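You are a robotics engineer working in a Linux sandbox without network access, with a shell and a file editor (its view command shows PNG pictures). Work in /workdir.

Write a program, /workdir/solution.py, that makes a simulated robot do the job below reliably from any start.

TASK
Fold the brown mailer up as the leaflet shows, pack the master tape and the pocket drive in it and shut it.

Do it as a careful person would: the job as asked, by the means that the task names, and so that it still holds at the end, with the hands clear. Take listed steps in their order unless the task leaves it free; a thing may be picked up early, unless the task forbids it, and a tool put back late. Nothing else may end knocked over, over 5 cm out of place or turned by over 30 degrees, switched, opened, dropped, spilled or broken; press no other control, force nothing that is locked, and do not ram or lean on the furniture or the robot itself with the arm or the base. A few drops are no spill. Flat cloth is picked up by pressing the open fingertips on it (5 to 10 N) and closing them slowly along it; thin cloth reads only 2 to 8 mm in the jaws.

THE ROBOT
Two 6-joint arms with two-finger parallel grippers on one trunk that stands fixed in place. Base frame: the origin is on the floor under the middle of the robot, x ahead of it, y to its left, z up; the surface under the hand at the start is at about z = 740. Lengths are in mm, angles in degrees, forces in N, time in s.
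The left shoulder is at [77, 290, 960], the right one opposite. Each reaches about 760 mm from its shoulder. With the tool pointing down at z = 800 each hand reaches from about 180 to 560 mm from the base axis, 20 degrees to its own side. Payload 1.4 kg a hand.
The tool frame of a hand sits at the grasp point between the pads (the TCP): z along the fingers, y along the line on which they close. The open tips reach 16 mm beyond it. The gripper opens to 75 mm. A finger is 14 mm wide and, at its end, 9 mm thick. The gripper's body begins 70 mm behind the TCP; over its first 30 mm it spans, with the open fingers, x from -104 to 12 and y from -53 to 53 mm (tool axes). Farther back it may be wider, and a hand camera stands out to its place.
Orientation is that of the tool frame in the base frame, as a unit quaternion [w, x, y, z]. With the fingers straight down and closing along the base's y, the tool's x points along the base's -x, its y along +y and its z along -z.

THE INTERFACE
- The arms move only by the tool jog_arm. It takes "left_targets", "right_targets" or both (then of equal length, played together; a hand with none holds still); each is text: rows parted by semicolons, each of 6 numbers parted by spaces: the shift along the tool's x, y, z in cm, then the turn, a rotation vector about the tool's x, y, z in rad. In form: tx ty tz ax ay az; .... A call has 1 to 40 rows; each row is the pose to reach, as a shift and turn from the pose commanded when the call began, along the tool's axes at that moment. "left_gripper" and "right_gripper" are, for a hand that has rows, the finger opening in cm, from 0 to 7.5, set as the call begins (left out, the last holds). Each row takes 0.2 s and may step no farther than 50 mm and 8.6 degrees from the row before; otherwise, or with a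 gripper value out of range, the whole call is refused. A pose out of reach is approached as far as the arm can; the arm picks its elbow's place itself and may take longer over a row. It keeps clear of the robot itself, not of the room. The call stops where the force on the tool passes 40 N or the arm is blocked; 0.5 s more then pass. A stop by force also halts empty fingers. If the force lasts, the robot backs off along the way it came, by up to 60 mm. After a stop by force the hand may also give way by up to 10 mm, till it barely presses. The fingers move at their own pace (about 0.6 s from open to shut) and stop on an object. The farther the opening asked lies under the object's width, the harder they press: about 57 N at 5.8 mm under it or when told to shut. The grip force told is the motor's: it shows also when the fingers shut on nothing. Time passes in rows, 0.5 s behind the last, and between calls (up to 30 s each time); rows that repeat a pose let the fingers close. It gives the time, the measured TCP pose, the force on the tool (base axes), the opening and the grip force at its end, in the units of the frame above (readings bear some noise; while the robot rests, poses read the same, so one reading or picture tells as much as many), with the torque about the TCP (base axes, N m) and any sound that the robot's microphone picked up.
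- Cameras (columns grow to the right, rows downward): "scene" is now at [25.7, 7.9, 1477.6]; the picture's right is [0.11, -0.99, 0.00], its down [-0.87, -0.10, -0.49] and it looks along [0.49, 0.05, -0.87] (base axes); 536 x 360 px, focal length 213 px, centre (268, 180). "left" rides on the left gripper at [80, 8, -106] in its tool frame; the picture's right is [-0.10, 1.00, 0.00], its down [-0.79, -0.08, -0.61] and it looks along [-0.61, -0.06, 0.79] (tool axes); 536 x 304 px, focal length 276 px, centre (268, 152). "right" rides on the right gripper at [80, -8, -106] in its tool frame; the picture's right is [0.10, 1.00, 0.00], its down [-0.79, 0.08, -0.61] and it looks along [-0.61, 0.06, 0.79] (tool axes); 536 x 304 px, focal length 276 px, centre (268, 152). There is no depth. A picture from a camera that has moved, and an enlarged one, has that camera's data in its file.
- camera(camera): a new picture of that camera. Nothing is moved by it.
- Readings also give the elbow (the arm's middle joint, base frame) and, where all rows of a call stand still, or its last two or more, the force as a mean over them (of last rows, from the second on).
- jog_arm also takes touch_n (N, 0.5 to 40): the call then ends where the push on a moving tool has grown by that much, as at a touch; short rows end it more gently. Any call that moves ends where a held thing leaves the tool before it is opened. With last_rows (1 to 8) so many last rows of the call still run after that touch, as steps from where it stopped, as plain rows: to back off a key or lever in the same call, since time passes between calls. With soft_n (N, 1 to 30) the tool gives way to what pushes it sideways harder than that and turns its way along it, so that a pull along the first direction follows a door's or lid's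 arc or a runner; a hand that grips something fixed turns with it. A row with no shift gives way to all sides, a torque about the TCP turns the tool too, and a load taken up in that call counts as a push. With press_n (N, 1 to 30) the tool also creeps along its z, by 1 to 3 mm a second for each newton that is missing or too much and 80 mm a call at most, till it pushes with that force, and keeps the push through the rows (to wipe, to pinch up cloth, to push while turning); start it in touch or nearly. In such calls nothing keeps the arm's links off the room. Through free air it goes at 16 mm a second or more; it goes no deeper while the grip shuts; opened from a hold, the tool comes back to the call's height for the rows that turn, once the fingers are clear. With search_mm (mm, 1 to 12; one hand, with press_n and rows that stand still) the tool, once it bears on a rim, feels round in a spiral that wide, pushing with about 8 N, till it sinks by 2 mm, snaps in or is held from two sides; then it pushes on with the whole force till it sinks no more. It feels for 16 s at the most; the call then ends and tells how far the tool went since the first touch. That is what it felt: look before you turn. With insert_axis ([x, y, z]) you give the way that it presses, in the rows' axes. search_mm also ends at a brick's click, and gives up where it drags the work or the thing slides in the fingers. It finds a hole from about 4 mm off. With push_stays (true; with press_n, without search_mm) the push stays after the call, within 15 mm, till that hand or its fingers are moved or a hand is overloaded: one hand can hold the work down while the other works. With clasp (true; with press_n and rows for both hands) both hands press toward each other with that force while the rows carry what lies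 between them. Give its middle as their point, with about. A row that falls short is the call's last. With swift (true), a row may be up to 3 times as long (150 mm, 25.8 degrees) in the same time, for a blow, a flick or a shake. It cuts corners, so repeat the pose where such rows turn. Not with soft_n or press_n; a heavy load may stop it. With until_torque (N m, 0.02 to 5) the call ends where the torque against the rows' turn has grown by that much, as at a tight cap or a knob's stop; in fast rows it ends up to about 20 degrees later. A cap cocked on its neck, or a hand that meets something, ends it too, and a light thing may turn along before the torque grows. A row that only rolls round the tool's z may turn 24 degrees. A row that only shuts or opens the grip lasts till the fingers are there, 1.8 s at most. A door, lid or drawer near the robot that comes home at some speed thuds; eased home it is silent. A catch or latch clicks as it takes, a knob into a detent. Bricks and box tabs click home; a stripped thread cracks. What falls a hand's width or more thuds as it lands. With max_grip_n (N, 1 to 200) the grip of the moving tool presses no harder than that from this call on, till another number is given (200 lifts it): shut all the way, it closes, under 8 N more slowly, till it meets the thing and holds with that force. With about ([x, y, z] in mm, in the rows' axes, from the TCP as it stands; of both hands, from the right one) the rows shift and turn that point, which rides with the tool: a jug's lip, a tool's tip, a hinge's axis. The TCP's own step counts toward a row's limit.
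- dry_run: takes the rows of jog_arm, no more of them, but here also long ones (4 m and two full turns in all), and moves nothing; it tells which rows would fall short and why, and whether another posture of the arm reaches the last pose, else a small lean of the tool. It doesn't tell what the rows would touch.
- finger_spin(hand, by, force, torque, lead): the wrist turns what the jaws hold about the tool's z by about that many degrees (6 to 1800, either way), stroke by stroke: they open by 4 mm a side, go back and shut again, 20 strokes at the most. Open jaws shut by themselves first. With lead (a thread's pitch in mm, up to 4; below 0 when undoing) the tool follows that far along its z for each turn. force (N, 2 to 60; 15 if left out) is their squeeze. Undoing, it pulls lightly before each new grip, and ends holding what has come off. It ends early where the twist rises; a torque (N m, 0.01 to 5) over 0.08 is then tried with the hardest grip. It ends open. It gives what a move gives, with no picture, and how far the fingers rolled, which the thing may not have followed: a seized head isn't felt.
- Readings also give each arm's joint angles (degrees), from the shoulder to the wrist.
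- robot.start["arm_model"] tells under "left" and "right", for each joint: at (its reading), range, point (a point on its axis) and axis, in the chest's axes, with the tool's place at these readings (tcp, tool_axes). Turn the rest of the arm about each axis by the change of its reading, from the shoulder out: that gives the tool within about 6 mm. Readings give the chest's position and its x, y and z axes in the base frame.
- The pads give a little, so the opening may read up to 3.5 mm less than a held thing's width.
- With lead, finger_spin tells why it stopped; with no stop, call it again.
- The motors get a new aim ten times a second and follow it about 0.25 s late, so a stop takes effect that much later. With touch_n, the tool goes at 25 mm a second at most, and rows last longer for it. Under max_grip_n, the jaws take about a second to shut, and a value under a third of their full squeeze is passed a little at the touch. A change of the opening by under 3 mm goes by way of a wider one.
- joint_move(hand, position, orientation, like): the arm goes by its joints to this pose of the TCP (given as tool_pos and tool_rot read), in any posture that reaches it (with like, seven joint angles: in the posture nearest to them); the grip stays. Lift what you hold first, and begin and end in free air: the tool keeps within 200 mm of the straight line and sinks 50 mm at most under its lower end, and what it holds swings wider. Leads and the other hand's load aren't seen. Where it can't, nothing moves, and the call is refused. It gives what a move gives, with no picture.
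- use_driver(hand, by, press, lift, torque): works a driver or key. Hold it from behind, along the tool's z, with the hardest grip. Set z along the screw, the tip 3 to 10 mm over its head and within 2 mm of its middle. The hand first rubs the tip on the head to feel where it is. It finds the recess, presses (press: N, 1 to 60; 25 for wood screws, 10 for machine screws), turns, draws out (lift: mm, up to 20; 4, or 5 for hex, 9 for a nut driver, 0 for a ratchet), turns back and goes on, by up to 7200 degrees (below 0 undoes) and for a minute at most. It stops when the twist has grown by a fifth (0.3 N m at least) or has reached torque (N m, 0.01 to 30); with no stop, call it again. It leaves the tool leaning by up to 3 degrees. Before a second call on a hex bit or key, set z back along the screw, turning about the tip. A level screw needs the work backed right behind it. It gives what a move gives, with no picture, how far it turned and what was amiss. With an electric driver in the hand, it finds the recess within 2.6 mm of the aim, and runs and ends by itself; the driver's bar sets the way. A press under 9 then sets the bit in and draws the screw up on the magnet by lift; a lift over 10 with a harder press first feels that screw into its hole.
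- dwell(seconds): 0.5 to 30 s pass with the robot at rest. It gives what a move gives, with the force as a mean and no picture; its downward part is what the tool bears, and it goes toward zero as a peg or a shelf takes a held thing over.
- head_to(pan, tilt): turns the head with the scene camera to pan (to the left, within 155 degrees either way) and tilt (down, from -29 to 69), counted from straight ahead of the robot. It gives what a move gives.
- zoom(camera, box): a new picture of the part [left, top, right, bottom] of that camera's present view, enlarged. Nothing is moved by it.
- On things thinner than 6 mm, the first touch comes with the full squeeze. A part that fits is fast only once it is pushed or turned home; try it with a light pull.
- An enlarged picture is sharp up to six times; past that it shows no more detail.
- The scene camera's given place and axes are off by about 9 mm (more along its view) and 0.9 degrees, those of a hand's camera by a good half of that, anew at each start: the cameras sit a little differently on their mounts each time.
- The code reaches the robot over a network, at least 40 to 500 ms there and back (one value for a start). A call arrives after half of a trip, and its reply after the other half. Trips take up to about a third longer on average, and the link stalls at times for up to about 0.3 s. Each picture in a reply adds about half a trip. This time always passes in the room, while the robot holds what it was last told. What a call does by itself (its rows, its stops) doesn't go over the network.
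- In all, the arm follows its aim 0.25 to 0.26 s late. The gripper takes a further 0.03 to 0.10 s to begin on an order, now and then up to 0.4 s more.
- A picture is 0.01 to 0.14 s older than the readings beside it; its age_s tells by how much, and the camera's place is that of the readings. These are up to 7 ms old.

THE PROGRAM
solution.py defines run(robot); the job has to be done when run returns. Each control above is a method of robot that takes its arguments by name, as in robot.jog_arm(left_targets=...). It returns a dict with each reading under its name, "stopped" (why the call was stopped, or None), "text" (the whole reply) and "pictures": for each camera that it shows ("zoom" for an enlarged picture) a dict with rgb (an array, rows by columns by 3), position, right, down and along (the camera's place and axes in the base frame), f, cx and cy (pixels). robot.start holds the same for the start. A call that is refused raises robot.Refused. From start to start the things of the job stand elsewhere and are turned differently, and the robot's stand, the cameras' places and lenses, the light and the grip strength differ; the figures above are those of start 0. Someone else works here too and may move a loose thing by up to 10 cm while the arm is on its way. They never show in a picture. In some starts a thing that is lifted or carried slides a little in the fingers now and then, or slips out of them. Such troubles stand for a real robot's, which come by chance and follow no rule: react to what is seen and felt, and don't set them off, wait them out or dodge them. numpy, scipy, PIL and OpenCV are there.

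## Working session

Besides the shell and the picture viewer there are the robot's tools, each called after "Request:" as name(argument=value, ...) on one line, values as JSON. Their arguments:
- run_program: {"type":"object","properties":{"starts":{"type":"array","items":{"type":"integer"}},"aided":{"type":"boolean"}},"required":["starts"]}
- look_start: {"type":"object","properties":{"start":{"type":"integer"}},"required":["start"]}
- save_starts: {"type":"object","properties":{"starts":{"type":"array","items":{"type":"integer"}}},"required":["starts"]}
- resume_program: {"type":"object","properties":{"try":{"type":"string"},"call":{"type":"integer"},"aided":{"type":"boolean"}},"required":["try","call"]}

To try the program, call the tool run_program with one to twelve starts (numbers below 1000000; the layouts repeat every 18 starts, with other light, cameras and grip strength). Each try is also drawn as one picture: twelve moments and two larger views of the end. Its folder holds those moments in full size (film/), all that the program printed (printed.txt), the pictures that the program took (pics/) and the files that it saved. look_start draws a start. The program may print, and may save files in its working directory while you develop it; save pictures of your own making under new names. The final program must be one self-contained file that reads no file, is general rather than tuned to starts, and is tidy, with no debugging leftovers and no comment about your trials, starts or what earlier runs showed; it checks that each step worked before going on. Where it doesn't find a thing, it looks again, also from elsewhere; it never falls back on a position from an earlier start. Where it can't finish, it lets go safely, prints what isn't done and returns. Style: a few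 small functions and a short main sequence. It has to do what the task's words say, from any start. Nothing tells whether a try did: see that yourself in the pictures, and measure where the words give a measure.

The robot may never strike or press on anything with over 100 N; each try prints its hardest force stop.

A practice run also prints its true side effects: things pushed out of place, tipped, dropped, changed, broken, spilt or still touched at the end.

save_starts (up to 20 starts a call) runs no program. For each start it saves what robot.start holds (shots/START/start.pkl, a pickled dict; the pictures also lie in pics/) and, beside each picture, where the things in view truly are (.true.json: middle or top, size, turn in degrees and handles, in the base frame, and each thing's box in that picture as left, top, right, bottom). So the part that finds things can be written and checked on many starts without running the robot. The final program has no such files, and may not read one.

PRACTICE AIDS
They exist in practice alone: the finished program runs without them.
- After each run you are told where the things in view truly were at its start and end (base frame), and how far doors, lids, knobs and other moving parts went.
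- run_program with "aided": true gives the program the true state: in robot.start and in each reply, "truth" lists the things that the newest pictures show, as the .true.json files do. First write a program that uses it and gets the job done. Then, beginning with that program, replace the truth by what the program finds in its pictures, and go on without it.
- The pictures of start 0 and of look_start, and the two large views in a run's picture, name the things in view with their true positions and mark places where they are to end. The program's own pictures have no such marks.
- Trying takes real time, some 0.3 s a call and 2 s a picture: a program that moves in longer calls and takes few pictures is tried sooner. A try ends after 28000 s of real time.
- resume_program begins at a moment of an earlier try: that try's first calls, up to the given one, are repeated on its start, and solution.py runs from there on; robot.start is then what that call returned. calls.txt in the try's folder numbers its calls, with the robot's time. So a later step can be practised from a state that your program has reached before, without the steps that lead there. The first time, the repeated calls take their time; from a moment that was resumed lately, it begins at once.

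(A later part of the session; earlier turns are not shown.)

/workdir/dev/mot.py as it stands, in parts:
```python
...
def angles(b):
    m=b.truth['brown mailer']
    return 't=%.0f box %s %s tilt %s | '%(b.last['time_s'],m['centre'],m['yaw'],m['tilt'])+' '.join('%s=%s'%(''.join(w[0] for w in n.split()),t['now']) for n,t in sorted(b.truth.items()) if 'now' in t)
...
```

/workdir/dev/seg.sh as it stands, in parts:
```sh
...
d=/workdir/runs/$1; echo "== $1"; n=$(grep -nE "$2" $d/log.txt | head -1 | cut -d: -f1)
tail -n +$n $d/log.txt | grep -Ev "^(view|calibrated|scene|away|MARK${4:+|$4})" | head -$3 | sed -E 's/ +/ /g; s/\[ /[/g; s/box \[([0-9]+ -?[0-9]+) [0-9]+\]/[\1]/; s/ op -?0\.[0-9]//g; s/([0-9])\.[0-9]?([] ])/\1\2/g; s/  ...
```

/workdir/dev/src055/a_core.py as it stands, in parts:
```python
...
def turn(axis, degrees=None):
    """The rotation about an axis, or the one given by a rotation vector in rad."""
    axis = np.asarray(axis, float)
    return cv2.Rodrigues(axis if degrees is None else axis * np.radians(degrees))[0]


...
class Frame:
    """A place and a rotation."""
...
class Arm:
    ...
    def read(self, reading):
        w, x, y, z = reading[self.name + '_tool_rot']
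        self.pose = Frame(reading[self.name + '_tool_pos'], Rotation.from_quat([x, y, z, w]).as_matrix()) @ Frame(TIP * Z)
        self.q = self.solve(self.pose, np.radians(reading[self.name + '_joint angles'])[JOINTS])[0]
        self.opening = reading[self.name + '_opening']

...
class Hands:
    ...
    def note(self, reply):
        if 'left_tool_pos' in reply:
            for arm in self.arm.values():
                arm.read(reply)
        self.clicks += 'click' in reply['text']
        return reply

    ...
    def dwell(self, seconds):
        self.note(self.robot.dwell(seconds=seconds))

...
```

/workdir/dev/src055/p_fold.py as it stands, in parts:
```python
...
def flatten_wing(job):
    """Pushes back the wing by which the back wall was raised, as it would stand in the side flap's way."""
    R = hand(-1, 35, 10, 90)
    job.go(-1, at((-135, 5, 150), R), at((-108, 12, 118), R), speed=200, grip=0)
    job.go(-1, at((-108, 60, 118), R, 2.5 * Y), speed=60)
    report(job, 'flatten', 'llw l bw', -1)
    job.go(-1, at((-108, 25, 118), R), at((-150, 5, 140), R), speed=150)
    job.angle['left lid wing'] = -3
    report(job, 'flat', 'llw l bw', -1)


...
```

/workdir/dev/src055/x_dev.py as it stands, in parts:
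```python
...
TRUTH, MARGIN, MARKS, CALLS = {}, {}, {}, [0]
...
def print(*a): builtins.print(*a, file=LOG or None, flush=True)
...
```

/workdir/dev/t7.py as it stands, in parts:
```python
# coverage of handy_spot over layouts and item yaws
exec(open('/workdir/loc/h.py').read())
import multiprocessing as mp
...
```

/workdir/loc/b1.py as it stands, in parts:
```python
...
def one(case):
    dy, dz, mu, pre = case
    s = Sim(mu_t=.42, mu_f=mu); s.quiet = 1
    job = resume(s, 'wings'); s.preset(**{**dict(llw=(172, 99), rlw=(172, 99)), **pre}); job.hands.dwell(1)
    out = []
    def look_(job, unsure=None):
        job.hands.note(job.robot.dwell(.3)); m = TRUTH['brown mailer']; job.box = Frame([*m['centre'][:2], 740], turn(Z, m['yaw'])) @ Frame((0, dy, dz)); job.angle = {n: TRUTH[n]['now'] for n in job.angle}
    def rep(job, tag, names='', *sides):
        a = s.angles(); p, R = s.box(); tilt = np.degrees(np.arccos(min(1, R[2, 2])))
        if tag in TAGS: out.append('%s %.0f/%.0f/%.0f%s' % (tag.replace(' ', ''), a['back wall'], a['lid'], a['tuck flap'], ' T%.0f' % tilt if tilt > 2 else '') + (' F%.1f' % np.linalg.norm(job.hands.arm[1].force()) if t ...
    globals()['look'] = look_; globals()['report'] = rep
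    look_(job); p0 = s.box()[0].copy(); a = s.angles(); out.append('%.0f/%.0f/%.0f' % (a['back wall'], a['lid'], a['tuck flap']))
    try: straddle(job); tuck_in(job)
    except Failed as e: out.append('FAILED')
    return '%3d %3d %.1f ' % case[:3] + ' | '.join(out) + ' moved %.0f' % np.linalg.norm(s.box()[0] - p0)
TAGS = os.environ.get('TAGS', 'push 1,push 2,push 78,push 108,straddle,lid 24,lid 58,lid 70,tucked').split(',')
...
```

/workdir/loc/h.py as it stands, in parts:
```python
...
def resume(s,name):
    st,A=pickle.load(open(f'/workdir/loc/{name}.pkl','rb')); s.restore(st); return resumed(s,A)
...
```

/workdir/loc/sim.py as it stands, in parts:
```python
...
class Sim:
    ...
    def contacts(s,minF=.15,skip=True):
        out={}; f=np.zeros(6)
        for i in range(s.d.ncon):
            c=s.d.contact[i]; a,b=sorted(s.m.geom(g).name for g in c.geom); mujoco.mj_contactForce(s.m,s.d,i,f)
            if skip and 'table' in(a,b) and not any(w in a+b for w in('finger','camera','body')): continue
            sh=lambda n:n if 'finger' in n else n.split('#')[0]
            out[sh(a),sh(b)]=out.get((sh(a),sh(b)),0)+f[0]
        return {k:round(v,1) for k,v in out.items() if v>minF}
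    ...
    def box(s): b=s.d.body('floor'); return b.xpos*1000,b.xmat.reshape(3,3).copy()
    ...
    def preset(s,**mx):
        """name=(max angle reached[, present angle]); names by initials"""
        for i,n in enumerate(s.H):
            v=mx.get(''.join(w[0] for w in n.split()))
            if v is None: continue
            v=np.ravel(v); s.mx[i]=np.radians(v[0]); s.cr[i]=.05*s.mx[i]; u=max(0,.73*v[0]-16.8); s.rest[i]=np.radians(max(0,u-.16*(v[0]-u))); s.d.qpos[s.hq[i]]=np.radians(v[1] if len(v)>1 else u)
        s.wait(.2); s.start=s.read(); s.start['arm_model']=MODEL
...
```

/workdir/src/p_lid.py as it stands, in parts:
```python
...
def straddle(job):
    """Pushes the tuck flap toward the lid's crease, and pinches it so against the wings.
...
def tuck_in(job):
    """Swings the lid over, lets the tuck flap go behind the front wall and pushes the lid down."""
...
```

```bash
cd /workdir; diff dev/src054/p_lid.py src/p_lid.py | cut -c1-220; for d in runs/054_start* runs/055_start*; do echo -n "${d#runs/} "; awk '/^MARK wings/{f=1} f' $d/log.txt | grep -E '^(push|straddle)' | head -3 | sed -E 's/ +/ /g; s/#.* box \[[^]]*\] //; s/([0-9])\.[0-9]?([] ])/\1\2/g' | tr '\n' ';' | cut -c1-250; echo; done
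```

```text
57a58
>     job.angle['back wall'] = 84  # it has given way so far
68c69,70
<     low, backing, first = job.angle['lid'] > 25, hand(-1, 50, -15, 90), behind_tuck(job, 56, 18)[0]
---
>     low, backing, first = job.angle['lid'] > 25, hand(-1, 50, -15, 90), behind_tuck(job, 58, 18, radius=40)[0]
>     way_in = [at(first(-70 * Z), first.R), at(first.p, first.R)]
71,75c73,76
<     job.go(1, at(first(-70 * Z), first.R), at(first.p, first.R), speed=200, grip=54)
<     job.gripping.add(1)
<     for k, part in enumerate(np.split(np.linspace(56, TUCKED - 2, 8), 2)):
<         way = [behind_tuck(job, a, 0, np.interp(a, [54, 80], [0, 5.5]) * vec(0, -np.interp(a, [70, 105], [.6, 0]), 1),
<                            np.interp(a, [56, 110], [42, 36]), np.interp(a, [56, 70, 110], [0, 7, 4]) * (-.5 if low else 1)) for a in part]
---
>     job.go(1, *way_in, speed=200, grip=54)
>     for part, limit in zip(np.split(np.linspace(58, TUCKED - 2, 8), 2), (5.6, 7)):
>         way = [behind_tuck(job, a, 0, np.interp(a, [56, 80], [0, 5.5]) * vec(0, -np.interp(a, [70, 105], [.6, 0]), 1),
>                            np.interp(a, [58, 110], [40, 35]), np.interp(a, [58, 70, 110], [0, 4, 3]) * (-.8 if low else 1)) for a in part]
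77c78,82
<         report(job, 'push %d' % (k + 1), 'bw l tf', 1)
---
>         report(job, 'push %d' % (1 + (limit > 6)), 'bw l tf', 1)
>         if np.linalg.norm(job.hands.arm[1].force()) > limit + 2 * low:
>             job.go(1, *way_in[::-1])
>             raise Failed('the tuck flap does not give way')
>     job.gripping.add(1)
84,86c89
<     look(job, {'lid': job.angle['lid'] + vec(-4, 24), 'tuck flap': (52, 120)})
<     if job.angle['tuck flap'] < 96:
<         raise Failed('the tuck flap slipped from the fingers')
---
>     job.angle['lid'] += 8 if low else 4
108d110
<     straddle(job)
155,157c157,169
<     attempt(job, 'tuck the lid in', tuck_in, lambda: job.angle['lid'] > 72, {'lid': (0, 96)})
<     attempt(job, 'press the lid home', press_home, lambda: job.angle['back wall'] + job.angle['lid'] > 179 and job.angle['front wall'] > 85,
<             {'lid': (72, 96), 'front wall': (78, 94)}, 3)
---
>     unsure = {}
> 
>     def step(job):
>         unsure.clear()
>         straddle(job)
>         unsure['lid'] = 40, 96
>         tuck_in(job)
>     for _ in range(3):
>         attempt(job, 'tuck the lid in', step, lambda: job.angle['lid'] > 72, unsure)
>         try_once(job, press_home, {'lid': (56, 96)})
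>         if job.angle['back wall'] + job.angle['lid'] > 178:
>             return
>     raise Failed('could not press the lid home')
054_start138 push 1 -88/0 bw=83 l=5 tf=106 R [ 23 55 150] F [-0 0 -2] op 54.1;push 2 -88/0 bw=83 l=5 tf=116 R [ 22 51 137 ] F [-1 1 -4] op 54.1;straddle -88/2 bw=82 l=6 tf=116 R [ 21 49 139] F [-1 1 -5] op 40.9;

054_start37 push 1 -92/1 bw=84 l=-3 tf=63 R [ 18 50 167] F [-1 -1 -6 ] op 54.0;push 2 -92/16 bw=84 l=-4 tf=63 R [ 15 81 156] F [-1 -4 -7] op 54.0;straddle -97/16 bw=83 l=-4 tf=65 R [ 25 44 115] F [ 0 -0 -0] op 47.1;

054_start38 push 1 -91/1 bw=83 l=-3 tf=64 R [ 20 53 165] F [-1 -1 -5] op 54.2;push 2 -91/12 bw=82 l=-4 tf=64 R [ 19 83 158] F [-2 -4 -8] op 54.3;straddle -98/19 bw=82 l=-3 tf=42 R [ 24 52 120] F [-0 -1 -1] op 31.5;

054_start39 push 1 -92/0 bw=82 l=4 tf=104 R [ 26 55 147] F [-0 0 -1] op 53.8;push 2 -92/0 bw=82 l=4 tf=116 R [ 22 54 133] F [-0 0 -3] op 54.0;straddle -92/1 bw=82 l=6 tf=116 R [ 23 51 134] F [-0 1 -4] op 44.8;

054_start41 push 1 -89/0 bw=83 l=3 tf=108 R [ 22 56 149] F [ 0 0 -2 ] op 54.2;push 2 -89/0 bw=83 l=5 tf=116 R [ 21 52 137] F [-1 1 -4] op 54.3;straddle -89/1 bw=82 l=7 tf=116 R [ 21 49 139] F [-1 1 -5] op 41.4;

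054_start43 push 1 -92/0 bw=84 l=4 tf=102 R [ 25 55 149] F [-0 -0 -2 ] op 54.3;push 2 -92/0 bw=84 l=4 tf=116 R [ 22 53 133] F [-1 1 -3] op 54.4;straddle -92/0 bw=82 l=5 tf=116 R [ 22 51 136] F [-1 1 -4] op 41.1;

054_start44 push 1 -89/0 bw=82 l=6 tf=107 R [ 23 46 146] F [ 0 0 -1] op 54.2;push 2 -89/0 bw=82 l=6 tf=116 R [ 23 45 133] F [-1 1 -3] op 54.6;straddle -89/0 bw=82 l=6 tf=116 R [ 21 46 134] F [-1 1 -4] op 47.9;

054_start45 push 1 -88/0 bw=84 l=3 tf=105 R [ 22 52 149] F [-0 0 -2 ] op 54.2;push 2 -88/0 bw=84 l=4 tf=116 R [ 22 50 135] F [-1 1 -4] op 54.5;straddle -88/2 bw=84 l=6 tf=116 R [ 21 47 137] F [-1 2 -4] op 41.6;

054_start47 push 1 -92/0 bw=83 l=4 tf=108 R [ 24 48 146] F [-0 0 -1] op 54.5;push 2 -92/0 bw=83 l=4 tf=116 R [ 23 47 134] F [-1 1 -4] op 54.6;straddle -91/1 bw=82 l=6 tf=116 R [ 23 46 136 ] F [-1 1 -4] op 46.2;

054_start49 push 1 -91/0 bw=84 l=6 tf=105 R [ 22 49 149] F [ 0 0 -2 ] op 54.5;push 2 -91/0 bw=84 l=6 tf=116 R [ 21 48 135] F [-1 1 -4] op 54.7;straddle -90/0 bw=82 l=7 tf=116 R [ 21 47 137] F [-1 1 -5 ] op 42.5;

054_start51 
054_start52 push 1 -91/0 bw=83 l=3 tf=108 R [ 24 54 147] F [ 0 0 -2 ] op 53.9;push 2 -91/0 bw=83 l=4 tf=116 R [ 22 51 136] F [-1 1 -4] op 53.8;straddle -91/2 bw=82 l=5 tf=116 R [ 22 51 138 ] F [-1 1 -5 ] op 43.1;

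055_start54 push 1 -90/0 bw=82 l=4 tf=108 R [ 24 59 147] F [ 0 0 -1] op 53.7;push 2 -90/0 bw=82 l=4 tf=116 R [ 23 57 135] F [-1 1 -4] op 53.9;straddle -90/1 bw=82 l=4 tf=116 R [ 21 53 138] F [-1 2 -5 ] op 39.7;

055_start55 push 1 -93/0 bw=82 l=4 tf=109 R [ 24 61 148] F [-0 0 -2] op 54.0;push 2 -93/0 bw=82 l=5 tf=116 R [ 22 56 137 ] F [-2 1 -4] op 54.0;straddle -93/2 bw=82 l=7 tf=116 R [ 22 52 138] F [-1 2 -5 ] op 41.3;

055_start56 push 1 -92/0 bw=83 l=3 tf=106 R [ 25 59 149] F [-0 -0 -2] op 53.9;push 2 -92/0 bw=83 l=4 tf=116 R [ 23 55 137] F [-1 1 -4] op 53.8;straddle -92/2 bw=83 l=6 tf=116 R [ 22 53 141] F [-1 1 -5] op 35.8;

055_start57 push 1 -92/0 bw=82 l=3 tf=105 R [ 24 60 147] F [-0 0 -2] op 53.9;push 2 -92/0 bw=82 l=4 tf=116 R [ 21 57 135] F [-1 1 -3] op 54.5;straddle -92/2 bw=82 l=4 tf=116 R [ 22 55 138] F [-1 1 -5 ] op 38.5;

055_start58 push 1 -87/0 bw=84 l=4 tf=100 R [ 23 59 151] F [-0 0 -2] op 53.7;push 2 -87/0 bw=84 l=4 tf=116 R [ 21 55 135] F [-1 1 -4 ] op 54.0;straddle -87/2 bw=84 l=5 tf=116 R [ 21 51 139] F [-1 1 -5] op 34.4;

055_start60 push 1 -93/0 bw=82 l=4 tf=108 R [ 24 56 146] F [-0 0 -1] op 54.2;push 2 -93/0 bw=82 l=4 tf=116 R [ 23 54 134] F [-1 0 -4 ] op 54.4;straddle -93/1 bw=82 l=5 tf=116 R [ 21 51 137] F [-1 1 -4] op 42.5;

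055_start64 push 1 -90/0 bw=83 l=4 tf=105 R [ 23 58 149] F [-0 0 -2] op 54.4;push 2 -90/0 bw=83 l=5 tf=116 R [ 22 55 136 ] F [-1 0 -4] op 54.4;straddle -90/1 bw=82 l=6 tf=116 R [ 21 52 139] F [-1 2 -5] op 38.9;

055_start68 
055_start69 push 1 -90/0 bw=84 l=4 tf=107 R [ 22 57 149] F [ 0 0 -2] op 54.3;push 2 -90/0 bw=84 l=4 tf=116 R [ 21 53 137] F [-1 1 -4] op 54.5;straddle -90/2 bw=84 l=6 tf=116 R [ 20 49 140] F [-1 1 -5] op 39.4;

055_start71 push 1 -87/0 bw=84 l=4 tf=107 R [ 23 57 149] F [-0 0 -2] op 53.9;push 2 -87/0 bw=84 l=5 tf=116 R [ 22 53 137] F [-1 1 -4] op 54.1;straddle -87/1 bw=84 l=5 tf=116 R [ 21 49 140] F [-2 2 -5] op 37.2;

055_start75 push 1 -91/0 bw=82 l=5 tf=99 R [ 25 63 152] F [-0 -0 -3] op 54.4;push 2 -91/0 bw=82 l=6 tf=116 R [ 21 58 137] F [-1 0 -4] op 54.7;straddle -91/2 bw=82 l=4 tf=116 R [ 21 55 142] F [-1 1 -5] op 33.7;

055_start87 push 1 -88/0 bw=84 l=3 tf=108 R [ 23 58 150 ] F [-0 0 -2] op 54.0;push 2 -88/1 bw=84 l=3 tf=116 R [ 21 56 139] F [-2 1 -5 ] op 54.2;straddle -88/5 bw=83 l=6 tf=116 R [ 21 57 143] F [-2 1 -6] op 35.7;
```

```bash
cd /workdir; sed -n 76,112p loc/sim.py; sed -n 149,197p loc/sim.py; cat loc/h.py
```

```text
            d.qpos[s.aq[h]]=q+s.off[h]; d.ctrl[s.ac[h]]=q+s.off[h]
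            for f in(1,-1): d.joint(f'{h} f{f}').qpos=.0375
        s.faces={}; s.film=[]; s.filmdt=None; s.nextfilm=0; s.sound=[]; s.hits={}; s.views=None; s.maxF=0
        s.wait(.1); s.start=s.read(); s.start['arm_model']=MODEL
    def creases(s):
        a=s.d.qpos[s.hq]; s.mx=np.maximum(s.mx,np.abs(a))
        s.cr=getattr(s,'cr',0*a); s.cr+=(.05*s.mx-s.cr)*.002*(np.abs(a)>s.mx-.14)*(s.mx>.5)
        w=np.radians(np.minimum(np.maximum(np.degrees(s.mx),16),16.8+.32*np.degrees(s.mx)))-s.cr
        Mp=np.interp(np.degrees(s.mx),[0,30,90,140],[.25,.25,.21,.235])-.056; k=np.minimum(1.5,Mp/np.maximum(np.minimum(s.mx,w),1e-3)); w=w+.028/k
        s.rest=np.clip(s.rest,a-w,a+w)
        s.m.jnt_stiffness[s.hj]=k*s.L; s.m.qpos_spring[s.hq]=s.rest
    def tabs(s):
        d=s.d; fl=d.body('floor'); R=fl.xmat.reshape(3,3); d.qfrc_applied[:]=0
        for n,sg in(('left',-1),('right',1)):
            b=d.body(n+' inner wall'); P=b.xpos+b.xmat.reshape(3,3)@[.2115*sg,0,0]; p=R.T@(P-fl.xpos)*1000; x=p[0]*sg; F=0
            Fz=0
            if p[2]<2 and 74.8<x<85 and not s.latched[n]: s.latched[n]=True; s.sound.append('click')
            if s.latched[n]:
                for k in(' outer wall',' wall top',' inner wall'): i=s.H.index(n+k); s.m.jnt_stiffness[s.hj[i]]=4; s.m.qpos_spring[s.hq[i]]=np.pi/2
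    def wait(s,t):
        m,d=s.m,s.d
        for _ in range(int(round(t/.008))):
            for h in s.kin:
                d.ctrl[s.ac[h]]+=(s.aim[h]+s.off[h]-d.ctrl[s.ac[h]])*.008/.13
                s.g[h]+=np.clip(s.grip[h]-s.g[h],-1,1); a=m.actuator(h+' g'); d.ctrl[a.id]=(s.g[h] if s.g[h]>.1 else -6)/2000; a.forcerange=[-2*s.gmax[h],2*s.gmax[h]]
            s.creases(); s.tabs(); mujoco.mj_step(m,d,4)
            if s.filmdt and d.time>=s.nextfilm: s.nextfilm=d.time+s.filmdt; s.snap()
        s.note_hits()
    def contacts(s,minF=.15,skip=True):
        out={}; f=np.zeros(6)
        for i in range(s.d.ncon):
            c=s.d.contact[i]; a,b=sorted(s.m.geom(g).name for g in c.geom); mujoco.mj_contactForce(s.m,s.d,i,f)
            if skip and 'table' in(a,b) and not any(w in a+b for w in('finger','camera','body')): continue
            sh=lambda n:n if 'finger' in n else n.split('#')[0]
            out[sh(a),sh(b)]=out.get((sh(a),sh(b)),0)+f[0]
        return {k:round(v,1) for k,v in out.items() if v>minF}
    def note_hits(s):
    def jog_arm(s,**a):
        s.wait(.12); rows={}
        for h in s.kin:
            if h+'_targets' in a:
                v=np.array([[float(x) for x in r.split()] for r in a[h+'_targets'].split(';')]); p0,R0=s.cmd[h]
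                rows[h]=[(p0+R0@r[:3]*10,R0@rv(r[3:])) for r in v]; assert len(v)<=40
                for (p,R),(p2,R2) in zip([s.cmd[h]]+rows[h],rows[h]):
                    if np.linalg.norm(p2-p)>50.01 or np.linalg.norm(log(R.T@R2))>.1502: raise Refused('step')
                if h+'_gripper' in a: s.grip[h]=a[h+'_gripper']*10
                if 'max_grip_n' in a: s.gmax[h]=min(57,a['max_grip_n'])
        for i in range(max(map(len,rows.values()))):
            p0=dict(s.cmd)
            for t in(.5,1):
                for h,v in rows.items():
                    (pa,Ra),(pb,Rb)=p0[h],v[i]; s.cmd[h]=(pa+(pb-pa)*t,Ra@rv(log(Ra.T@Rb)*t)); s.aim[h],_=s.kin[h].ik(*s.cmd[h],s.aim[h])
                s.wait(.1)
                if t==1:
                    s.watch()
                    g=gdist(s.kin,s.aim['left'],s.aim['right']); s.guard=min(getattr(s,'guard',(99,'')),g)
                for h in rows:
                    f=np.linalg.norm(s.F(h)); s.maxF=max(s.maxF,f)
                    if f>45:
                        for g in rows: s.aim[g]=s.d.qpos[s.aq[g]]-s.off[g]; s.cmd[g]=s.kin[g].fk(s.aim[g])
                        s.wait(.5); return s.read('force')
        s.wait(1.1 if '0 0 0 0 0 0' in map(str,a.values()) else .5); return s.read()
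    def dwell(s,seconds):
        s.wait(min(seconds,1))
        for _ in range(int(max(0,seconds-1)/.008)): s.creases()
        return s.read()
    def joint_move(s,hand,position,orientation,like=None):
        from scipy.spatial.transform import Rotation
        h=hand; w,x,y,z=orientation; s.cmd[h]=(np.array(position,float),Rotation.from_quat([x,y,z,w]).as_matrix()); q0=s.aim[h]; q,_=s.kin[h].ik(*s.cmd[h],q0)
        for t in np.linspace(0,1,10): s.aim[h]=q0+(q-q0)*t; s.wait(.1)
        s.wait(.4); return s.read()
    def camera(s,camera): r=s.read(); r['pictures'][camera]=None; return r
    def zoom(s,camera,box): r=s.read(); r['pictures']['zoom']=None; return r
    def save(s):
        import copy
        return copy.deepcopy((s.d.qpos,s.d.qvel,s.d.ctrl,s.d.time,s.mx,s.rest,s.aim,s.cmd,s.grip,s.g,s.gmax,s.latched,s.cr))
    def restore(s,st):
        import copy
        qp,qv,ct,s.d.time,s.mx,s.rest,s.aim,s.cmd,s.grip,s.g,s.gmax,s.latched,*cr=copy.deepcopy(st); s.cr=cr[0] if cr else 0*s.mx; s.d.qpos[:]=qp;s.d.qvel[:]=qv;s.d.ctrl[:]=ct; s.wait(.02); s.start=s.read(); s.start['arm_model']=MODEL
    def preset(s,**mx):
        """name=(max angle reached[, present angle]); names by initials"""
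        for i,n in enumerate(s.H):
            v=mx.get(''.join(w[0] for w in n.split()))
            if v is None: continue
            v=np.ravel(v); s.mx[i]=np.radians(v[0]); s.cr[i]=.05*s.mx[i]; u=max(0,.73*v[0]-16.8); s.rest[i]=np.radians(max(0,u-.16*(v[0]-u))); s.d.qpos[s.hq[i]]=np.radians(v[1] if len(v)>1 else u)
        s.wait(.2); s.start=s.read(); s.start['arm_model']=MODEL
import sys,time,glob,pickle,os; sys.path.insert(0,'/workdir/loc')
import sim as SM
from sim import Sim
def _rd(s,stopped=None,_o=Sim.read):
    r=_o(s,stopped); r['chest position']=[0,0,960]; r['chest axes']=[[1,0,0],[0,1,0],[0,0,1]]; return r
Sim.read=_rd
MODEL=SM.MODEL; STATE=None
SRC=os.environ.get('SRC','/workdir/src')
for f in ['a_core','b_model','c_see','d_table','m_job','x_dev','n_step']+[p[13:-3] for p in sorted(glob.glob('/workdir/src/[op]_*.py'))]: exec(compile(open(f'{SRC}/{f}.py').read(),f,'exec'))
FLEX=0.
def look(job,unsure=None):
    job.hands.note(job.robot.dwell(.3)); m=TRUTH['brown mailer']; job.box=Frame([*m['centre'][:2],740],turn(Z,m['yaw'])); job.angle={n:TRUTH[n]['now'] for n in job.angle}; job.fit=1; looked(job)
Job.hand_picture=lambda job,side: None
def resume(s,name):
    st,A=pickle.load(open(f'/workdir/loc/{name}.pkl','rb')); s.restore(st); return resumed(s,A)
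def fresh(s):
    job=Job(s); look(job); return job
class FakeTable(Table):
    def __init__(self, front=float(os.environ.get('FRONT', 200))):
        self.points = vec(450, 0, 740) + np.insert(np.mgrid[-700:701:CELL, -700:701:CELL], 2, 0, axis=0).T
        x, y = self.points[..., 0], self.points[..., 1]
        self.edge = np.float32(np.minimum(x - front, np.minimum(y + 470, 450 - y))); self.taken = (x > front + 450) & (np.abs(y) < 130) | (y < -515); self.gap = np.zeros(x.shape, bool)
_jinit = Job.__init__
def _j(self, robot):
    _jinit(self, robot); self.table = FakeTable()
    if 'T' in os.environ: vars(self.table).update(pickle.load(open('/workdir/runs/048_start%s/table.pkl' % os.environ['T'], 'rb')))
    for l in [l for l in open('/workdir/runs/048_start%s/log.txt' % os.environ['T']) if l.startswith('saw')][:2] if 'T' in os.environ else []: self.table.forget(vec(*map(float, re.search(r'\[([^]]*)\]', l)[1].split())), 85)
Job.__init__ = _j
def _true_item(job, name):
    job.hands.note(job.robot.dwell(.1)); t = TRUTH[name]; return Frame(vec(*t['centre']) - ITEMS[name] * Z / 2, turn(Z, t['yaw']))
def see_items(job, names):
    make_way(job, 1, high=True); make_way(job, 1)
    for name in names: job.items[name] = _true_item(job, name)
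def find_item(picture, name, near, reach, labelled=True):
    item = _true_item(JOB[0], name); return (.8 if np.linalg.norm((item.p - near)[:2]) < reach * 1.2 else .2), item
JOB = [None]
def _j2(self, robot): _j(self, robot); JOB[0] = self
Job.__init__ = _j2
Job.close_up = lambda job, *a: None
```

```bash
cd /workdir; cat > loc/b2.py <<'EOF'
# batch test of straddle+tuck_in with wing loads: python3 loc/b2.py  (env CODE = file with overrides)
exec(open('/workdir/loc/h.py').read())
import multiprocessing as mp
if 'CODE' in os.environ: exec(open(os.environ['CODE']).read())
def one(case):
    dy, dz, mu, w = case
    s = Sim(mu_t=.42, mu_f=mu); s.quiet = 1
    job = resume(s, 'wings'); s.preset(llw=(w * 1.7, w), rlw=(w * 1.7, w), tf=(112, 60), bw=(145, 83)); job.hands.dwell(1)
    out = []; peak = [0]
    wait = s.wait
    def wait_(t):
        wait(t); peak[0] = max(peak[0], sum(v for k, v in s.contacts().items() if 'tuck flap' in k and 'wing' in ''.join(k)))
    s.wait = wait_
    def look_(job, unsure=None):
        job.hands.note(job.robot.dwell(.3)); m = TRUTH['brown mailer']; job.box = Frame([*m['centre'][:2], 740], turn(Z, m['yaw'])) @ Frame((0, dy, dz)); job.angle = {n: TRUTH[n]['now'] for n in job.angle}
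    def rep(job, tag, names='', *sides):
        a = s.angles(); p, R = s.box(); tilt = np.degrees(np.arccos(min(1, R[2, 2])))
        if tag in TAGS: out.append('%s %.0f/%.0f/%.0f w%.0f P%.1f%s op%.0f' % (tag.replace(' ', '')[-4:], a['back wall'], a['lid'], a['tuck flap'], a['left lid wing'], peak[0], ' T%.0f' % tilt if tilt > 2 else '', job.hands.arm[1].opening)); peak[0] = 0
    globals()['look'] = look_; globals()['report'] = rep
    look_(job); p0 = s.box()[0].copy(); a = s.angles(); out.append('%.0f/%.0f/%.0f w%.0f' % (a['back wall'], a['lid'], a['tuck flap'], a['left lid wing']))
    try: straddle(job); tuck_in(job)
    except Failed as e: out.append('FAILED')
    return '%3d %3d %.1f ' % case[:3] + ' | '.join(out) + ' moved %.0f' % np.linalg.norm(s.box()[0] - p0)
TAGS = os.environ.get('TAGS', 'push 2,straddle,lid 24,lid 58,lid 70,tucked').split(',')
CASES = [(dy, 0, mu, w) for mu, w in ((1., 101), (1., 96), (.5, 101), (1., 90)) for dy in (-2, -8)]
CASES = globals().get("MORE", CASES)
with mp.Pool(2) as P:
    for r in P.map(one, CASES, 1): builtins.print(r)
EOF
time python3 loc/b2.py
```

```text
 -2   0 1.0 84/1/60 w101 | ush2 86/5/112 w101 P0.0 op54 | ddle 85/4/115 w101 P4.8 op34 | id24 91/17/115 w101 P4.6 op33 | id58 91/53/114 w101 P1.4 op33 | id70 91/66/113 w101 P0.0 op33 | cked 91/92/88 w101 P0.0 op48 moved 6
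 -8   0 1.0 84/1/60 w101 | ush2 87/5/113 w101 P0.0 op54 | ddle 86/4/115 w101 P5.6 op39 | id24 91/19/115 w101 P5.4 op38 | id58 91/54/115 w101 P3.0 op36 | id70 91/66/115 w101 P2.2 op36 | cked 91/92/88 w101 P2.0 op48 moved 8
 -2   0 1.0 84/1/60 w96 | ush2 86/5/112 w96 P0.0 op54 | ddle 84/2/120 w95 P2.0 op32 | id24 91/15/119 w95 P0.0 op32 | id58 91/51/118 w95 P0.0 op32 | id70 91/64/118 w95 P0.0 op32 | cked 91/92/88 w95 P0.0 op48 moved 7
 -8   0 1.0 84/1/60 w96 | ush2 87/5/113 w96 P0.0 op54 | ddle 86/-0/129 w95 P1.8 op32 | id24 91/14/129 w95 P0.0 op32 | id58 91/48/129 w95 P0.0 op32 | id70 91/59/128 w95 P0.0 op32 | cked 91/90/89 w95 P0.0 op48 moved 11
 -2   0 0.5 84/1/60 w101 | ush2 86/5/112 w101 P0.0 op54 | ddle 85/4/115 w101 P4.2 op33 | id24 91/21/114 w101 P4.2 op32 | id58 91/57/113 w101 P0.0 op32 | id70 91/69/110 w101 P0.0 op32 | cked 91/92/88 w101 P0.0 op48 moved 1
 -8   0 0.5 84/1/60 w101 | ush2 87/5/113 w101 P0.0 op54 | ddle 86/4/115 w101 P4.8 op38 | id24 91/23/115 w101 P4.8 op35 | id58 91/57/115 w101 P2.6 op33 | id70 91/68/112 w101 P1.4 op32 | cked 91/92/88 w101 P0.0 op48 moved 1
 -2   0 1.0 84/1/60 w90 | ush2 86/5/112 w90 P0.0 op54 | ddle 84/4/122 w90 P0.0 op32 | id24 91/16/121 w90 P0.0 op32 | id58 91/51/120 w90 P0.0 op32 | id70 91/64/120 w90 P0.0 op33 | cked 91/92/88 w90 P0.0 op48 moved 6
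 -8   0 1.0 84/1/60 w90 | ush2 87/5/113 w90 P0.0 op54 | ddle 86/0/130 w90 P0.0 op32 | id24 91/15/130 w90 P0.0 op32 | id58 91/48/129 w90 P0.0 op32 | id70 91/60/129 w90 P0.0 op32 | cked 91/90/90 w90 P0.0 op48 moved 11
real	0m49.884s
user	1m22.333s
sys	0m0.764s
```

```bash
cd /workdir; for d in runs/055_start* runs/054_start* runs/053_start*; do echo -n "${d#runs/} "; awk '/^MARK tuck/{f=1} /^MARK wings/{f=0} f' $d/log.txt | grep -E '^(rest|look|FAILED)' | awk '/^rest/{g=1;next} /^FAILED/{print; next} g{print; g=0}' | grep -oE '(llw|rlw)=[^ ]+|FAILED[a-z ]+' | tr '\n' ' '; echo; done
```

```text
055_start54 rlw=100(101) rlw=100(101) llw=102(101) 
055_start55 rlw=81(100) rlw=101(102) rlw=101(102) llw=99(99) 
055_start56 rlw=93(102) rlw=93(102) llw=99(99) 
055_start57 rlw=97(98) rlw=99(98) llw=98(99) 
055_start58 rlw=98(98) rlw=98(98) llw=99(98) 
055_start60 rlw=86(82) rlw=86(82) llw=103(101) 
055_start64 rlw=97(98) rlw=97(98) llw=103(102) 
055_start68 
055_start69 rlw=98(99) rlw=98(99) llw=98(100) 
055_start71 rlw=100(100) rlw=100(100) llw=98(98) 
055_start75 rlw=96(97?) rlw=99(97) llw=99(100) 
055_start87 rlw=97(98) rlw=97(98) llw=99(100) 
054_start138 rlw=98(98) rlw=99(98) llw=99(99) 
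054_start37 rlw=96(97) rlw=95(97) llw=101(98) 
054_start38 rlw=94(102) llw=-14(0) rlw=96(102) llw=107(100) 
054_start39 rlw=96(99) rlw=101(98) llw=101(98) 
054_start41 rlw=98(98) rlw=97(98) llw=100(100) 
054_start43 rlw=99(100) rlw=98(100) llw=98(99) 
054_start44 rlw=98(98) rlw=98(98) llw=103(100) 
054_start45 rlw=100(101) rlw=100(100) llw=100(101) 
054_start47 rlw=86(97) rlw=87(97) llw=98(99) 
054_start49 rlw=94(92) rlw=96(92) llw=94(99) 
054_start51 
054_start52 rlw=98(99) rlw=96(99) llw=99(99) 
053_start120 rlw=98(97) rlw=98(97) llw=98(98) 
053_start18 rlw=91(100) rlw=96(100) llw=102(99) 
053_start19 rlw=95(100) rlw=99(100) llw=102(99) 
053_start21 rlw=93(97) rlw=96(97) llw=97(101) 
053_start22 rlw=99(99) rlw=98(99) llw=100(99) 
053_start24 rlw=98(99) rlw=99(99) llw=98(99) 
053_start26 rlw=99(100) rlw=100(100) llw=96(98) 
053_start28 rlw=98(99) rlw=98(99) llw=100(99) 
053_start32 rlw=98(99) rlw=95(99) llw=101(99) 
053_start33 
053_start34 
053_start35 rlw=99(99) rlw=99(99) llw=100(101) 
```

```bash
cd /workdir; cat > dev/t9.py <<'EOF'
import glob,re,sys,numpy as np
for d in sorted(sum((glob.glob('runs/%s_start*'%r) for r in sys.argv[1:]),[])):
    L=open(d+'/log.txt').read().split('\n'); out=[]
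    for i,l in enumerate(L):
        if l.startswith('deep'):
            num=lambda l:[float(x) for x in re.search(r' [RL] \[([^]]*)\]',l)[1].split()]
            s='%s T%s z%.0f y%.0f'%('R' if ' R [' in l else 'L',re.search(r'-?\d+/(\d+)',l)[1],num(l)[2],num(l)[1])
            rocks=[]
            for m in L[i+1:]:
                if m.startswith('shut'):
                    if not rocks: s+=' wt%s op%s'%(re.search(r'wt=([\d.]+)',m)[1],re.search(r'op ([\d.]+)',m)[1])
                elif m.startswith('rock'): rocks.append(m)
                elif m.startswith('jam'): s+=' JAM'
                elif not m.startswith(('  TEXT','STOPPED')): break
            if rocks: s+=' z0 %.0f -> %s n%d z%.0f wt%s'%(num(rocks[0])[2],' '.join(rocks[-1].split()[1:3]),len(rocks),num(rocks[-1])[2],re.search(r'wt=([\d.]+)',rocks[-1])[1])
            out.append(s)
    print(d[5:].replace('_start','_').ljust(8),' | '.join(o.ljust(62) for o in out))
EOF
python3 dev/t9.py 055 054 053
```

```text
053_120  R T0 z20 y-12 wt68.7 op8.3 z0 22 -> 20 9 n3 z21 wt79.9         | L T0 z20 y-11 wt69.2 op8.4 z0 22 -> 20 9 n3 z21 wt79.8        
053_18   R T0 z18 y-10 wt68.2 op8.4 z0 21 -> 20 13 n4 z19 wt80.6        | L T0 z18 y-11 wt67.5 op7.8 z0 21 -> 20 13 n4 z20 wt80.9       
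053_19   R T0 z20 y-10 wt68.5 op8.4 z0 24 -> 20 13 n4 z23 wt80.1        | L T0 z18 y-12 wt68.0 op8.4 z0 20 -> 12 10 n7 z21 wt79.5       
053_21   R T0 z16 y-9 wt67.4 op8.3 z0 23 -> 20 13 n4 z22 wt80.9         | L T0 z22 y-12 wt68.5 op8.3 z0 22 -> 20 13 n4 z19 wt80.5       
053_22   R T0 z20 y-12 wt67.7 op8.7 z0 22 -> 20 9 n3 z21 wt79.5         | L T0 z18 y-12 wt68.7 op8.4 z0 22 -> 20 9 n3 z21 wt79.7        
053_24   R T0 z20 y-12 wt68.7 op8.8 z0 22 -> 20 13 n4 z22 wt81.2        | L T0 z18 y-13 wt69.3 op8.4 z0 24 -> 20 9 n3 z22 wt80.1        
053_26   R T0 z19 y-11 wt68.5 op8.1 z0 22 -> 20 13 n4 z21 wt79.7        | L T0 z19 y-12 wt68.6 op8.3 z0 24 -> 30 15 n12 z22 wt74.6      
053_28   R T0 z18 y-13 wt68.1 op8.3 z0 20 -> 20 9 n3 z19 wt79.9         | L T0 z21 y-12 wt69.0 op8.2 z0 22 -> 20 9 n3 z21 wt79.8        
053_32   R T0 z19 y-11 wt67.7 op8.4 z0 21 -> 20 9 n3 z21 wt79.7         | L T0 z23 y-10 wt68.9 op8.2 z0 22 -> 20 13 n4 z21 wt79.5       
053_33   R T5 z21 y-13 wt57.1 op8.4 z0 20 -> 30 15 n12 z20 wt57.5      
053_34   
053_35   R T0 z20 y-10 wt67.4 op8.5 z0 20 -> 20 9 n3 z20 wt79.6         | L T0 z21 y-12 wt68.9 op8.4 z0 24 -> 20 9 n3 z23 wt81.4        
054_138  R T0 z19 y-11 wt69.1 op8.4 z0 21 -> 20 9 n3 z21 wt79.9         | L T0 z20 y-11 wt68.5 op8.4 z0 22 -> 20 9 n3 z20 wt79.7        
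054_37   R T0 z21 y-11 wt67.6 op8.2 z0 21 -> 20 9 n3 z20 wt81.4         | L T0 z20 y-12 wt68.5 op8.4 z0 20 -> 20 9 n3 z20 wt80.4        
054_38   R T0 z19 y-11 wt67.5 op8.5 z0 20 -> 20 13 n4 z19 wt80.8        | L T0 z20 y-11 wt67.4 op8.5 z0 20 -> 20 13 n4 z18 wt80.4       
054_39   R T0 z18 y-10 wt68.3 op8.5 z0 20 -> 20 9 n3 z20 wt80.9         | L T0 z20 y-12 wt68.0 op8.2 z0 20 -> 20 13 n4 z18 wt80.1       
054_41   R T0 z21 y-10 wt67.9 op8.3 z0 23 -> 20 9 n3 z22 wt79.9         | L T0 z18 y-12 wt67.6 op8.2 z0 21 -> 20 9 n3 z19 wt79.6        
054_43   R T0 z23 y-11 wt68.5 op8.3 z0 26 -> 20 9 n3 z25 wt79.9         | L T0 z19 y-12 wt67.6 op8.3 z0 22 -> 20 13 n4 z20 wt80.6       
054_44   R T0 z19 y-10 wt69.6 op8.3 z0 21 -> 20 13 n4 z19 wt80.3        | L T0 z21 y-11 wt68.9 op8.1 z0 24 -> 20 13 n4 z24 wt79.6       
054_45   R T0 z20 y-11 wt68.9 op8.5 z0 22 -> 20 13 n4 z20 wt80.4        | L T0 z20 y-12 wt68.8 op8.5 z0 21 -> 20 13 n4 z19 wt79.7       
054_47   R T0 z19 y-11 wt68.0 op8.4 z0 20 -> 20 13 n4 z19 wt79.9        | L T0 z20 y-11 wt68.5 op8.1 z0 23 -> 20 13 n4 z21 wt80.2       
054_49   R T0 z22 y-12 wt68.4 op8.4 z0 24 -> 20 9 n3 z23 wt80.1         | L T0 z21 y-13 wt68.6 op8.8 z0 22 -> 20 9 n3 z22 wt79.5        
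054_51   R T0 z18 y-12 wt68.9 op8.4 z0 19 -> 20 13 n4 z18 wt80.2        | L T0 z21 y-10 wt67.4 op8.5 z0 24 -> 20 9 n3 z24 wt79.8        
054_52   R T0 z20 y-11 wt68.0 op8.4 z0 22 -> 20 9 n3 z22 wt79.8         | L T0 z18 y-12 wt68.7 op8.7 z0 22 -> 20 13 n4 z20 wt80.0       
055_54   R T0 z20 y-12 wt68.9 op8.6 z0 21 -> 20 13 n4 z20 wt80.4        | L T0 z20 y-13 wt68.5 op8.6 z0 23 -> 20 9 n3 z22 wt79.8        
055_55   R T0 z19 y-10 wt67.9 op8.4 z0 20 -> 20 9 n3 z19 wt79.9         | L T0 z21 y-12 wt68.0 op8.5 z0 23 -> 20 9 n3 z22 wt80.1        
055_56   R T0 z19 y-11 wt69.3 op8.4 z0 22 -> 20 9 n3 z22 wt80.9         | L T0 z19 y-12 wt67.3 op8.2 z0 21 -> 20 9 n3 z20 wt80.2        
055_57   R T0 z20 y-11 wt68.6 op8.4 z0 24 -> 20 9 n3 z24 wt81.9         | L T0 z21 y-11 wt67.8 op8.5 z0 20 -> 20 9 n3 z19 wt80.0        
055_58   R T0 z20 y-11 wt67.8 op8.4 z0 21 -> 20 13 n4 z20 wt80.3        | L T0 z20 y-12 wt67.6 op8.3 z0 24 -> 20 9 n3 z23 wt80.0        
055_60   R T0 z20 y-12 wt68.0 op8.2 z0 22 -> 20 9 n3 z22 wt80.5         | L T0 z21 y-12 wt68.0 op8.1 z0 23 -> 20 9 n3 z22 wt79.8        
055_64   R T0 z21 y-12 wt68.6 op8.0 z0 22 -> 20 13 n4 z20 wt80.6        | L T0 z21 y-10 wt68.6 op8.5 z0 21 -> 20 17 n5 z18 wt80.2       
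055_68   R T0 z21 y-11 wt68.1 op8.8 z0 22 -> 20 13 n4 z20 wt80.2        | L T0 z14 y-13 wt66.9 op8.6 z0 20 -> 30 20 n24 z15 wt75.9      
055_69   R T0 z18 y-10 wt68.6 op8.6 z0 18 -> 20 9 n3 z17 wt79.5         | L T0 z22 y-11 wt68.2 op8.4 z0 27 -> 20 13 n4 z26 wt80.2       
055_71   R T0 z20 y-10 wt68.5 op8.5 z0 19 -> 20 9 n3 z19 wt80.6         | L T0 z22 y-12 wt68.3 op8.4 z0 23 -> 20 9 n3 z22 wt81.4        
055_75   R T0 z20 y-11 wt69.6 op8.6 z0 24 -> 20 9 n3 z24 wt80.2         | L T0 z23 y-11 wt67.9 op8.3 z0 21 -> 20 9 n3 z21 wt80.6        
055_87   R T0 z19 y-11 wt68.1 op8.5 z0 22 -> 20 13 n4 z21 wt80.5        | L T0 z21 y-11 wt68.3 op8.5 z0 25 -> 20 9 n3 z25 wt79.7        
```

```bash
cd /workdir; awk '/^flatten/{f=1} f' runs/055_start68/log.txt | grep -vE '^  TEXT|^STOPPED' | head -44 | sed -E 's/ +/ /g; s/ t=[0-9]+//; s/([0-9])\.[0-9]?([] ])/\1\2/g' | cut -c1-190; echo; awk '/^flatten/{f=1} f' runs/055_start69/log.txt | grep -vE '^  TEXT|^STOPPED' | head -22 | grep -E '^(roll|deep|shut|rock)'| sed -E 's/ +/ /g; s/ t=[0-9]+//; s/([0-9])\.[0-9]?([] ])/\1\2/g' | cut -c1-190; grep -E '^(calibrated|scene)' runs/055_start68/log.txt runs/053_start26/log.txt runs/053_start19/log.txt
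```

```text
flatten #236 box [401 17 744] -90/2 llw=-25 l=8 bw=83 L [-104 66 123] F [-0 1 -0] op 0.1
flat #237 box [401 17 744] -90/2 llw=-4 l=8 bw=83 L [-150 5 139] F [-0 -0 0] op 0.1
look #239 fit 0.89 box [394 20 740] -89 err [-6 3] 0 tilt 3 fw=86(85) bw=87(83) rfe=99(89) rbe=88(89) rlw=-5(-0) row=89(90) rwt=89(79.1) riw=89(100) lfe=98(98?) lbe=85(83)
touch #242 box [401 17 744] -90/3 low=0 L [-214 -27 -2] F [ 5 0 -3] op 0 R [56 59 90] F [ -0 0 -14] op 2.5
lift #243 box [400 15 743] -89/2 low=41 L [-159 -27 96 ] F [ 2 -0 1 ] op 0 R [56 59 90] F [ -0 0 -14] op 2.5
look #246 fit 0.90 box [392 18 740] -89 err [-7 2] -0 tilt 2 fw=86(85) bw=87(82) rfe=100(89) rbe=88(89) rlw=-7(0) row=90(90) rwt=89(79.1) riw=88(100) lfe=97(98?) lbe=84(83) low=13(14?)
roll 64 21 #248 box [400 15 742] -90/0 low=69 lwt=9 liw=9 fw=85? bw=82 l=6 llw=-4 L [-148 -9 95] F [ 0 -0 0] op 62.4
roll 90 70 #249 box [400 15 742] -90/0 low=91 lwt=53 liw=14 fw=85? bw=82? l=6 llw=-4 L [-78 -8 73] F [ 0 -0 -2] op 62.3
roll 90 152 #250 box [400 15 742] -90/0 low=89 lwt=82 liw=81 fw=85 bw=82? l=6 llw=-4? L [-94 -14 24] F [-1 -0 -0] op 62.5
deep #252 box [400 16 742] -90/0 low=88 lwt=78 liw=79 fw=85 bw=82? L [-75 -12 13] F [-0 0 0] op 45.6
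shut #253 box [400 15 741] -90/0 low=90 lwt=66 liw=113 fw=85 bw=82? L [-77 -11 14] F [-0 0 -0] op 8.6
rock 20 0 #257 box [400 15 742] -90/1 low=90 lwt=68 liw=112 L [-76 -12 20] F [ -0 -0 -11] op 8 g 34 lean -0.2
rock 20 4 #258 box [399 14 742] -89/1 low=90 lwt=69 liw=111 L [-76 -16 19] F [ -2 1 -12] op 10 g 22 lean 2.8
rock 20 9 #259 box [399 14 741] -89/0 low=90 lwt=71 liw=108 L [-77 -17 18 ] F [ -3 1 -11] op 13 g 23 lean 6.7
rock 20 13 #260 box [399 14 741] -88/0 low=90 lwt=75 liw=105 L [-79 -17 17] F [ -4 1 -11] op 17 g 23 lean 11.1
rock 20 17 #261 box [399 14 741] -88/0 low=90 lwt=76 liw=104 L [-80 -17 17] F [ -5 1 -10] op 20 g 23 lean 15.1
rock 20 20 #262 box [399 14 741] -88/0 low=90 lwt=77 liw=103 L [-81 -18 16] F [ -5 1 -10] op 23 g 24 lean 18.4
shut #267 box [400 15 742] -89/1 low=90 lwt=68 liw=112 fw=85 bw=82? L [-77 -14 17] F [-0 -0 1] op 8.8
rock 20 0 #271 box [400 15 741] -89/0 low=90 lwt=68 liw=112 L [-76 -15 17] F [ -0 -1 -10] op 8 g 34 lean -0.1
rock 20 4 #272 box [400 14 741] -89/0 low=90 lwt=68 liw=111 L [-76 -17 17] F [ -2 -0 -10] op 10 g 23 lean 3.1
rock 20 9 #273 box [400 14 741] -89/0 low=90 lwt=71 liw=109 L [-78 -18 16] F [ -3 0 -10] op 13 g 23 lean 6.9
rock 20 13 #274 box [400 14 741] -89/0 low=90 lwt=74 liw=106 L [-79 -18 16] F [ -4 0 -10] op 17 g 23 lean 11.6
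rock 20 17 #275 box [400 14 741] -89/0 low=90 lwt=75 liw=105 L [-80 -19 16 ] F [ -5 0 -10] op 20 g 23 lean 15.0
rock 20 20 #276 box [400 14 741] -89/0 low=90 lwt=76 liw=104 L [-81 -19 15] F [ -5 0 -10] op 23 g 24 lean 18.0
shut #281 box [400 15 742] -89/0 low=90 lwt=68 liw=112 fw=85 bw=82? L [-77 -17 16 ] F [-0 -0 2 ] op 8.2
rock 12 0 #285 box [400 15 741] -90/0 low=90 lwt=74 liw=106 L [-75 -17 15] F [-0 -1 -9] op 9 g 11 lean -0.4
rock 12 4 #286 box [400 15 741] -89/0 low=90 lwt=74 liw=106 L [-77 -18 15 ] F [-1 -0 -9] op 10 g 12 lean 3.1
rock 12 9 #287 box [400 15 741] -89/0 low=90 lwt=75 liw=105 L [-79 -18 14] F [-2 -0 -9] op 15 g 15 lean 8.1
rock 12 13 #288 box [400 15 741] -89/0 low=90 lwt=75 liw=104 L [-80 -19 14] F [-2 -0 -9] op 18 g 13 lean 11.6
rock 12 17 #289 box [400 14 741] -89/0 low=90 lwt=76 liw=104 L [-81 -20 14] F [-3 0 -9] op 21 g 11 lean 15.3
rock 12 20 #290 box [400 14 741] -89/0 low=90 lwt=77 liw=103 L [-82 -20 14] F [-3 0 -9] op 24 g 14 lean 17.9
shut #295 box [400 15 743] -89/1 low=90 lwt=67 liw=112 fw=84 bw=82? L [-78 -18 16] F [-0 -0 1] op 8.1
rock 30 0 #299 box [400 15 742] -90/1 low=90 lwt=68 liw=111 L [-76 -18 16] F [ -0 -0 -10] op 8 g 30 lean 0.0
rock 30 4 #300 box [399 14 743] -89/1 low=90 lwt=69 liw=111 L [-76 -21 16] F [ -3 0 -11 ] op 9 g 34 lean 2.4
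rock 30 9 #301 box [399 13 743] -88/1 low=90 lwt=70 liw=110 L [-77 -23 16] F [ -4 1 -11] op 13 g 30 lean 6.4
rock 30 13 #302 box [399 13 742] -88/0 low=90 lwt=71 liw=108 L [-78 -24 14] F [ -6 0 -10] op 16 g 32 lean 10.0
rock 30 17 #303 box [399 13 742] -88/0 low=90 lwt=73 liw=107 L [-79 -24 14] F [ -7 1 -10] op 19 g 33 lean 13.5
rock 30 20 #304 box [399 13 741] -88/0 low=90 lwt=75 liw=104 L [-80 -24 14] F [ -9 2 -10] op 21 g 32 lean 16.3
backed #310 box [401 17 745] -90/4 low=52 lwt=44 liw=66 L [-148 -7 85] F [-0 -0 1] op 62.2
look #318 fit 0.86 box [391 17 740] -90 err [-9 0] -0 tilt 0 fw=82(84?) bw=84(82?) rfe=101(89) rbe=88(90?) rlw=-7(-0) row=92(90) rwt=88(79.1) riw=87(100) lfe=97(89) lbe=84(84) llw=-4(-4) low
held #323 box [399 17 744] -91/2 fw=84 bw=82 l=8 R [57 60 89] F [ 0 0 -14] op 2.2
flatten #325 box [399 17 744] -91/3 llw=-26 l=9 bw=82 L [-105 69 126] F [-0 1 -1] op 0.0
flat #326 box [399 17 744] -91/3 llw=-4 l=9 bw=82 L [-148 7 138] F [-0 -0 1] op 0.0
look #328 fit 0.86 box [392 17 740] -91 err [-6 0] -0 tilt 3 fw=84(84) bw=85(82) rfe=103(89) rbe=91(89) rlw=-8(-0) row=93(90) rwt=88(79.1) riw=87(100) lfe=97(89?) lbe=84(84) low=92(52?) lwt=

roll 65 22 #262 box [377 25 742] -89/0 low=70 lwt=8 liw=8 fw=89? bw=84 l=5 llw=-2 L [-146 -10 96] F [ 0 -0 0] op 62.4
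roll 90 71 #263 box [377 24 741] -89/0 low=91 lwt=53 liw=14 fw=89? bw=84? l=5 llw=-2 L [-78 -8 74] F [ 1 -0 -2] op 62.5
roll 90 152 #264 box [377 24 741] -89/0 low=90 lwt=92 liw=70 fw=88 bw=84? l=5 llw=-2? L [-92 -12 28] F [-1 -0 -3] op 62.5
deep #266 box [377 25 742] -89/0 low=89 lwt=90 liw=63 fw=88 bw=84? L [-74 -11 22] F [-0 1 -2 ] op 46.4
shut #267 box [378 25 742] -89/0 low=90 lwt=68 liw=112 fw=88 bw=84? L [-77 -10 22] F [-0 1 -2] op 8.4
rock 20 0 #271 box [378 25 741] -89/0 low=90 lwt=68 liw=111 L [-76 -10 26] F [ -0 -0 -13] op 8 g 32 lean 0.1
rock 20 4 #272 box [377 25 741] -89/0 low=90 lwt=72 liw=108 L [-78 -11 26] F [ -2 -0 -12] op 10 g 24 lean 3.4
rock 20 9 #273 box [377 24 741] -89/0 low=90 lwt=79 liw=101 L [-79 -12 26] F [ -3 0 -12] op 13 g 22 lean 8.4
rock 20 13 #274 box [377 24 741] -89/0 low=90 lwt=80 liw=100 L [-80 -12 26 ] F [ -4 0 -12] op 16 g 22 lean 12.1
shut #278 box [378 26 742] -89/0 low=90 lwt=78 liw=100 fw=88 bw=84? L [-77 -12 22] F [ 0 -0 0] op 16.1
runs/055_start68/log.txt:calibrated [ -1.4 -13.9   0.1   0.7  -0.1   0.    0.5   3.2   1.1   1.1  -2.   -3.2 -11.8  -0.1  -0.1   0.2   5.8   3.9  -3.6   0.   -0.2   0.4  -0.5  -1.4  -3.4  -1.8   0.4  -0.3   0.   -0.1   0.2  -9.1   4.4
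runs/055_start68/log.txt:scene [-4.9  1.6  9.8 -0.2 -0.7  0.1]
runs/053_start26/log.txt:calibrated [-3.1 -6.7  0.2  0.5 -0.1 -0.   0.1  0.8  2.   2.8  4.4 -1.2 -4.1 -0.   0.1 -0.   6.5 -3.9 -1.2  0.2 -0.2  0.4 -3.3 -0.9  0.8 -1.6  0.2  9.8 -0.3  0.1 -0.2 -4.2 -0.3 -2.1] rms 0.72
runs/053_start26/log.txt:scene [ 4.5 -3.9  9.  -0.1  0.2  0.1]
runs/053_start19/log.txt:calibrated [-1.3 -0.   0.4  0.7 -0.1 -0.1  0.4  1.6  1.3  4.3 -2.1  1.7 -0.2 -0.1  0.1  0.2  1.8 -1.8 -1.8  0.  -0.3  0.1 -0.  -2.  -1.1  0.5  3.  -0.2 -0.  -0.1 -0.2 -2.6  1.8 -2.5] rms 0.71
runs/053_start19/log.txt:scene [ 0.1  1.3  5.5 -0.1 -0.   0.4]
```

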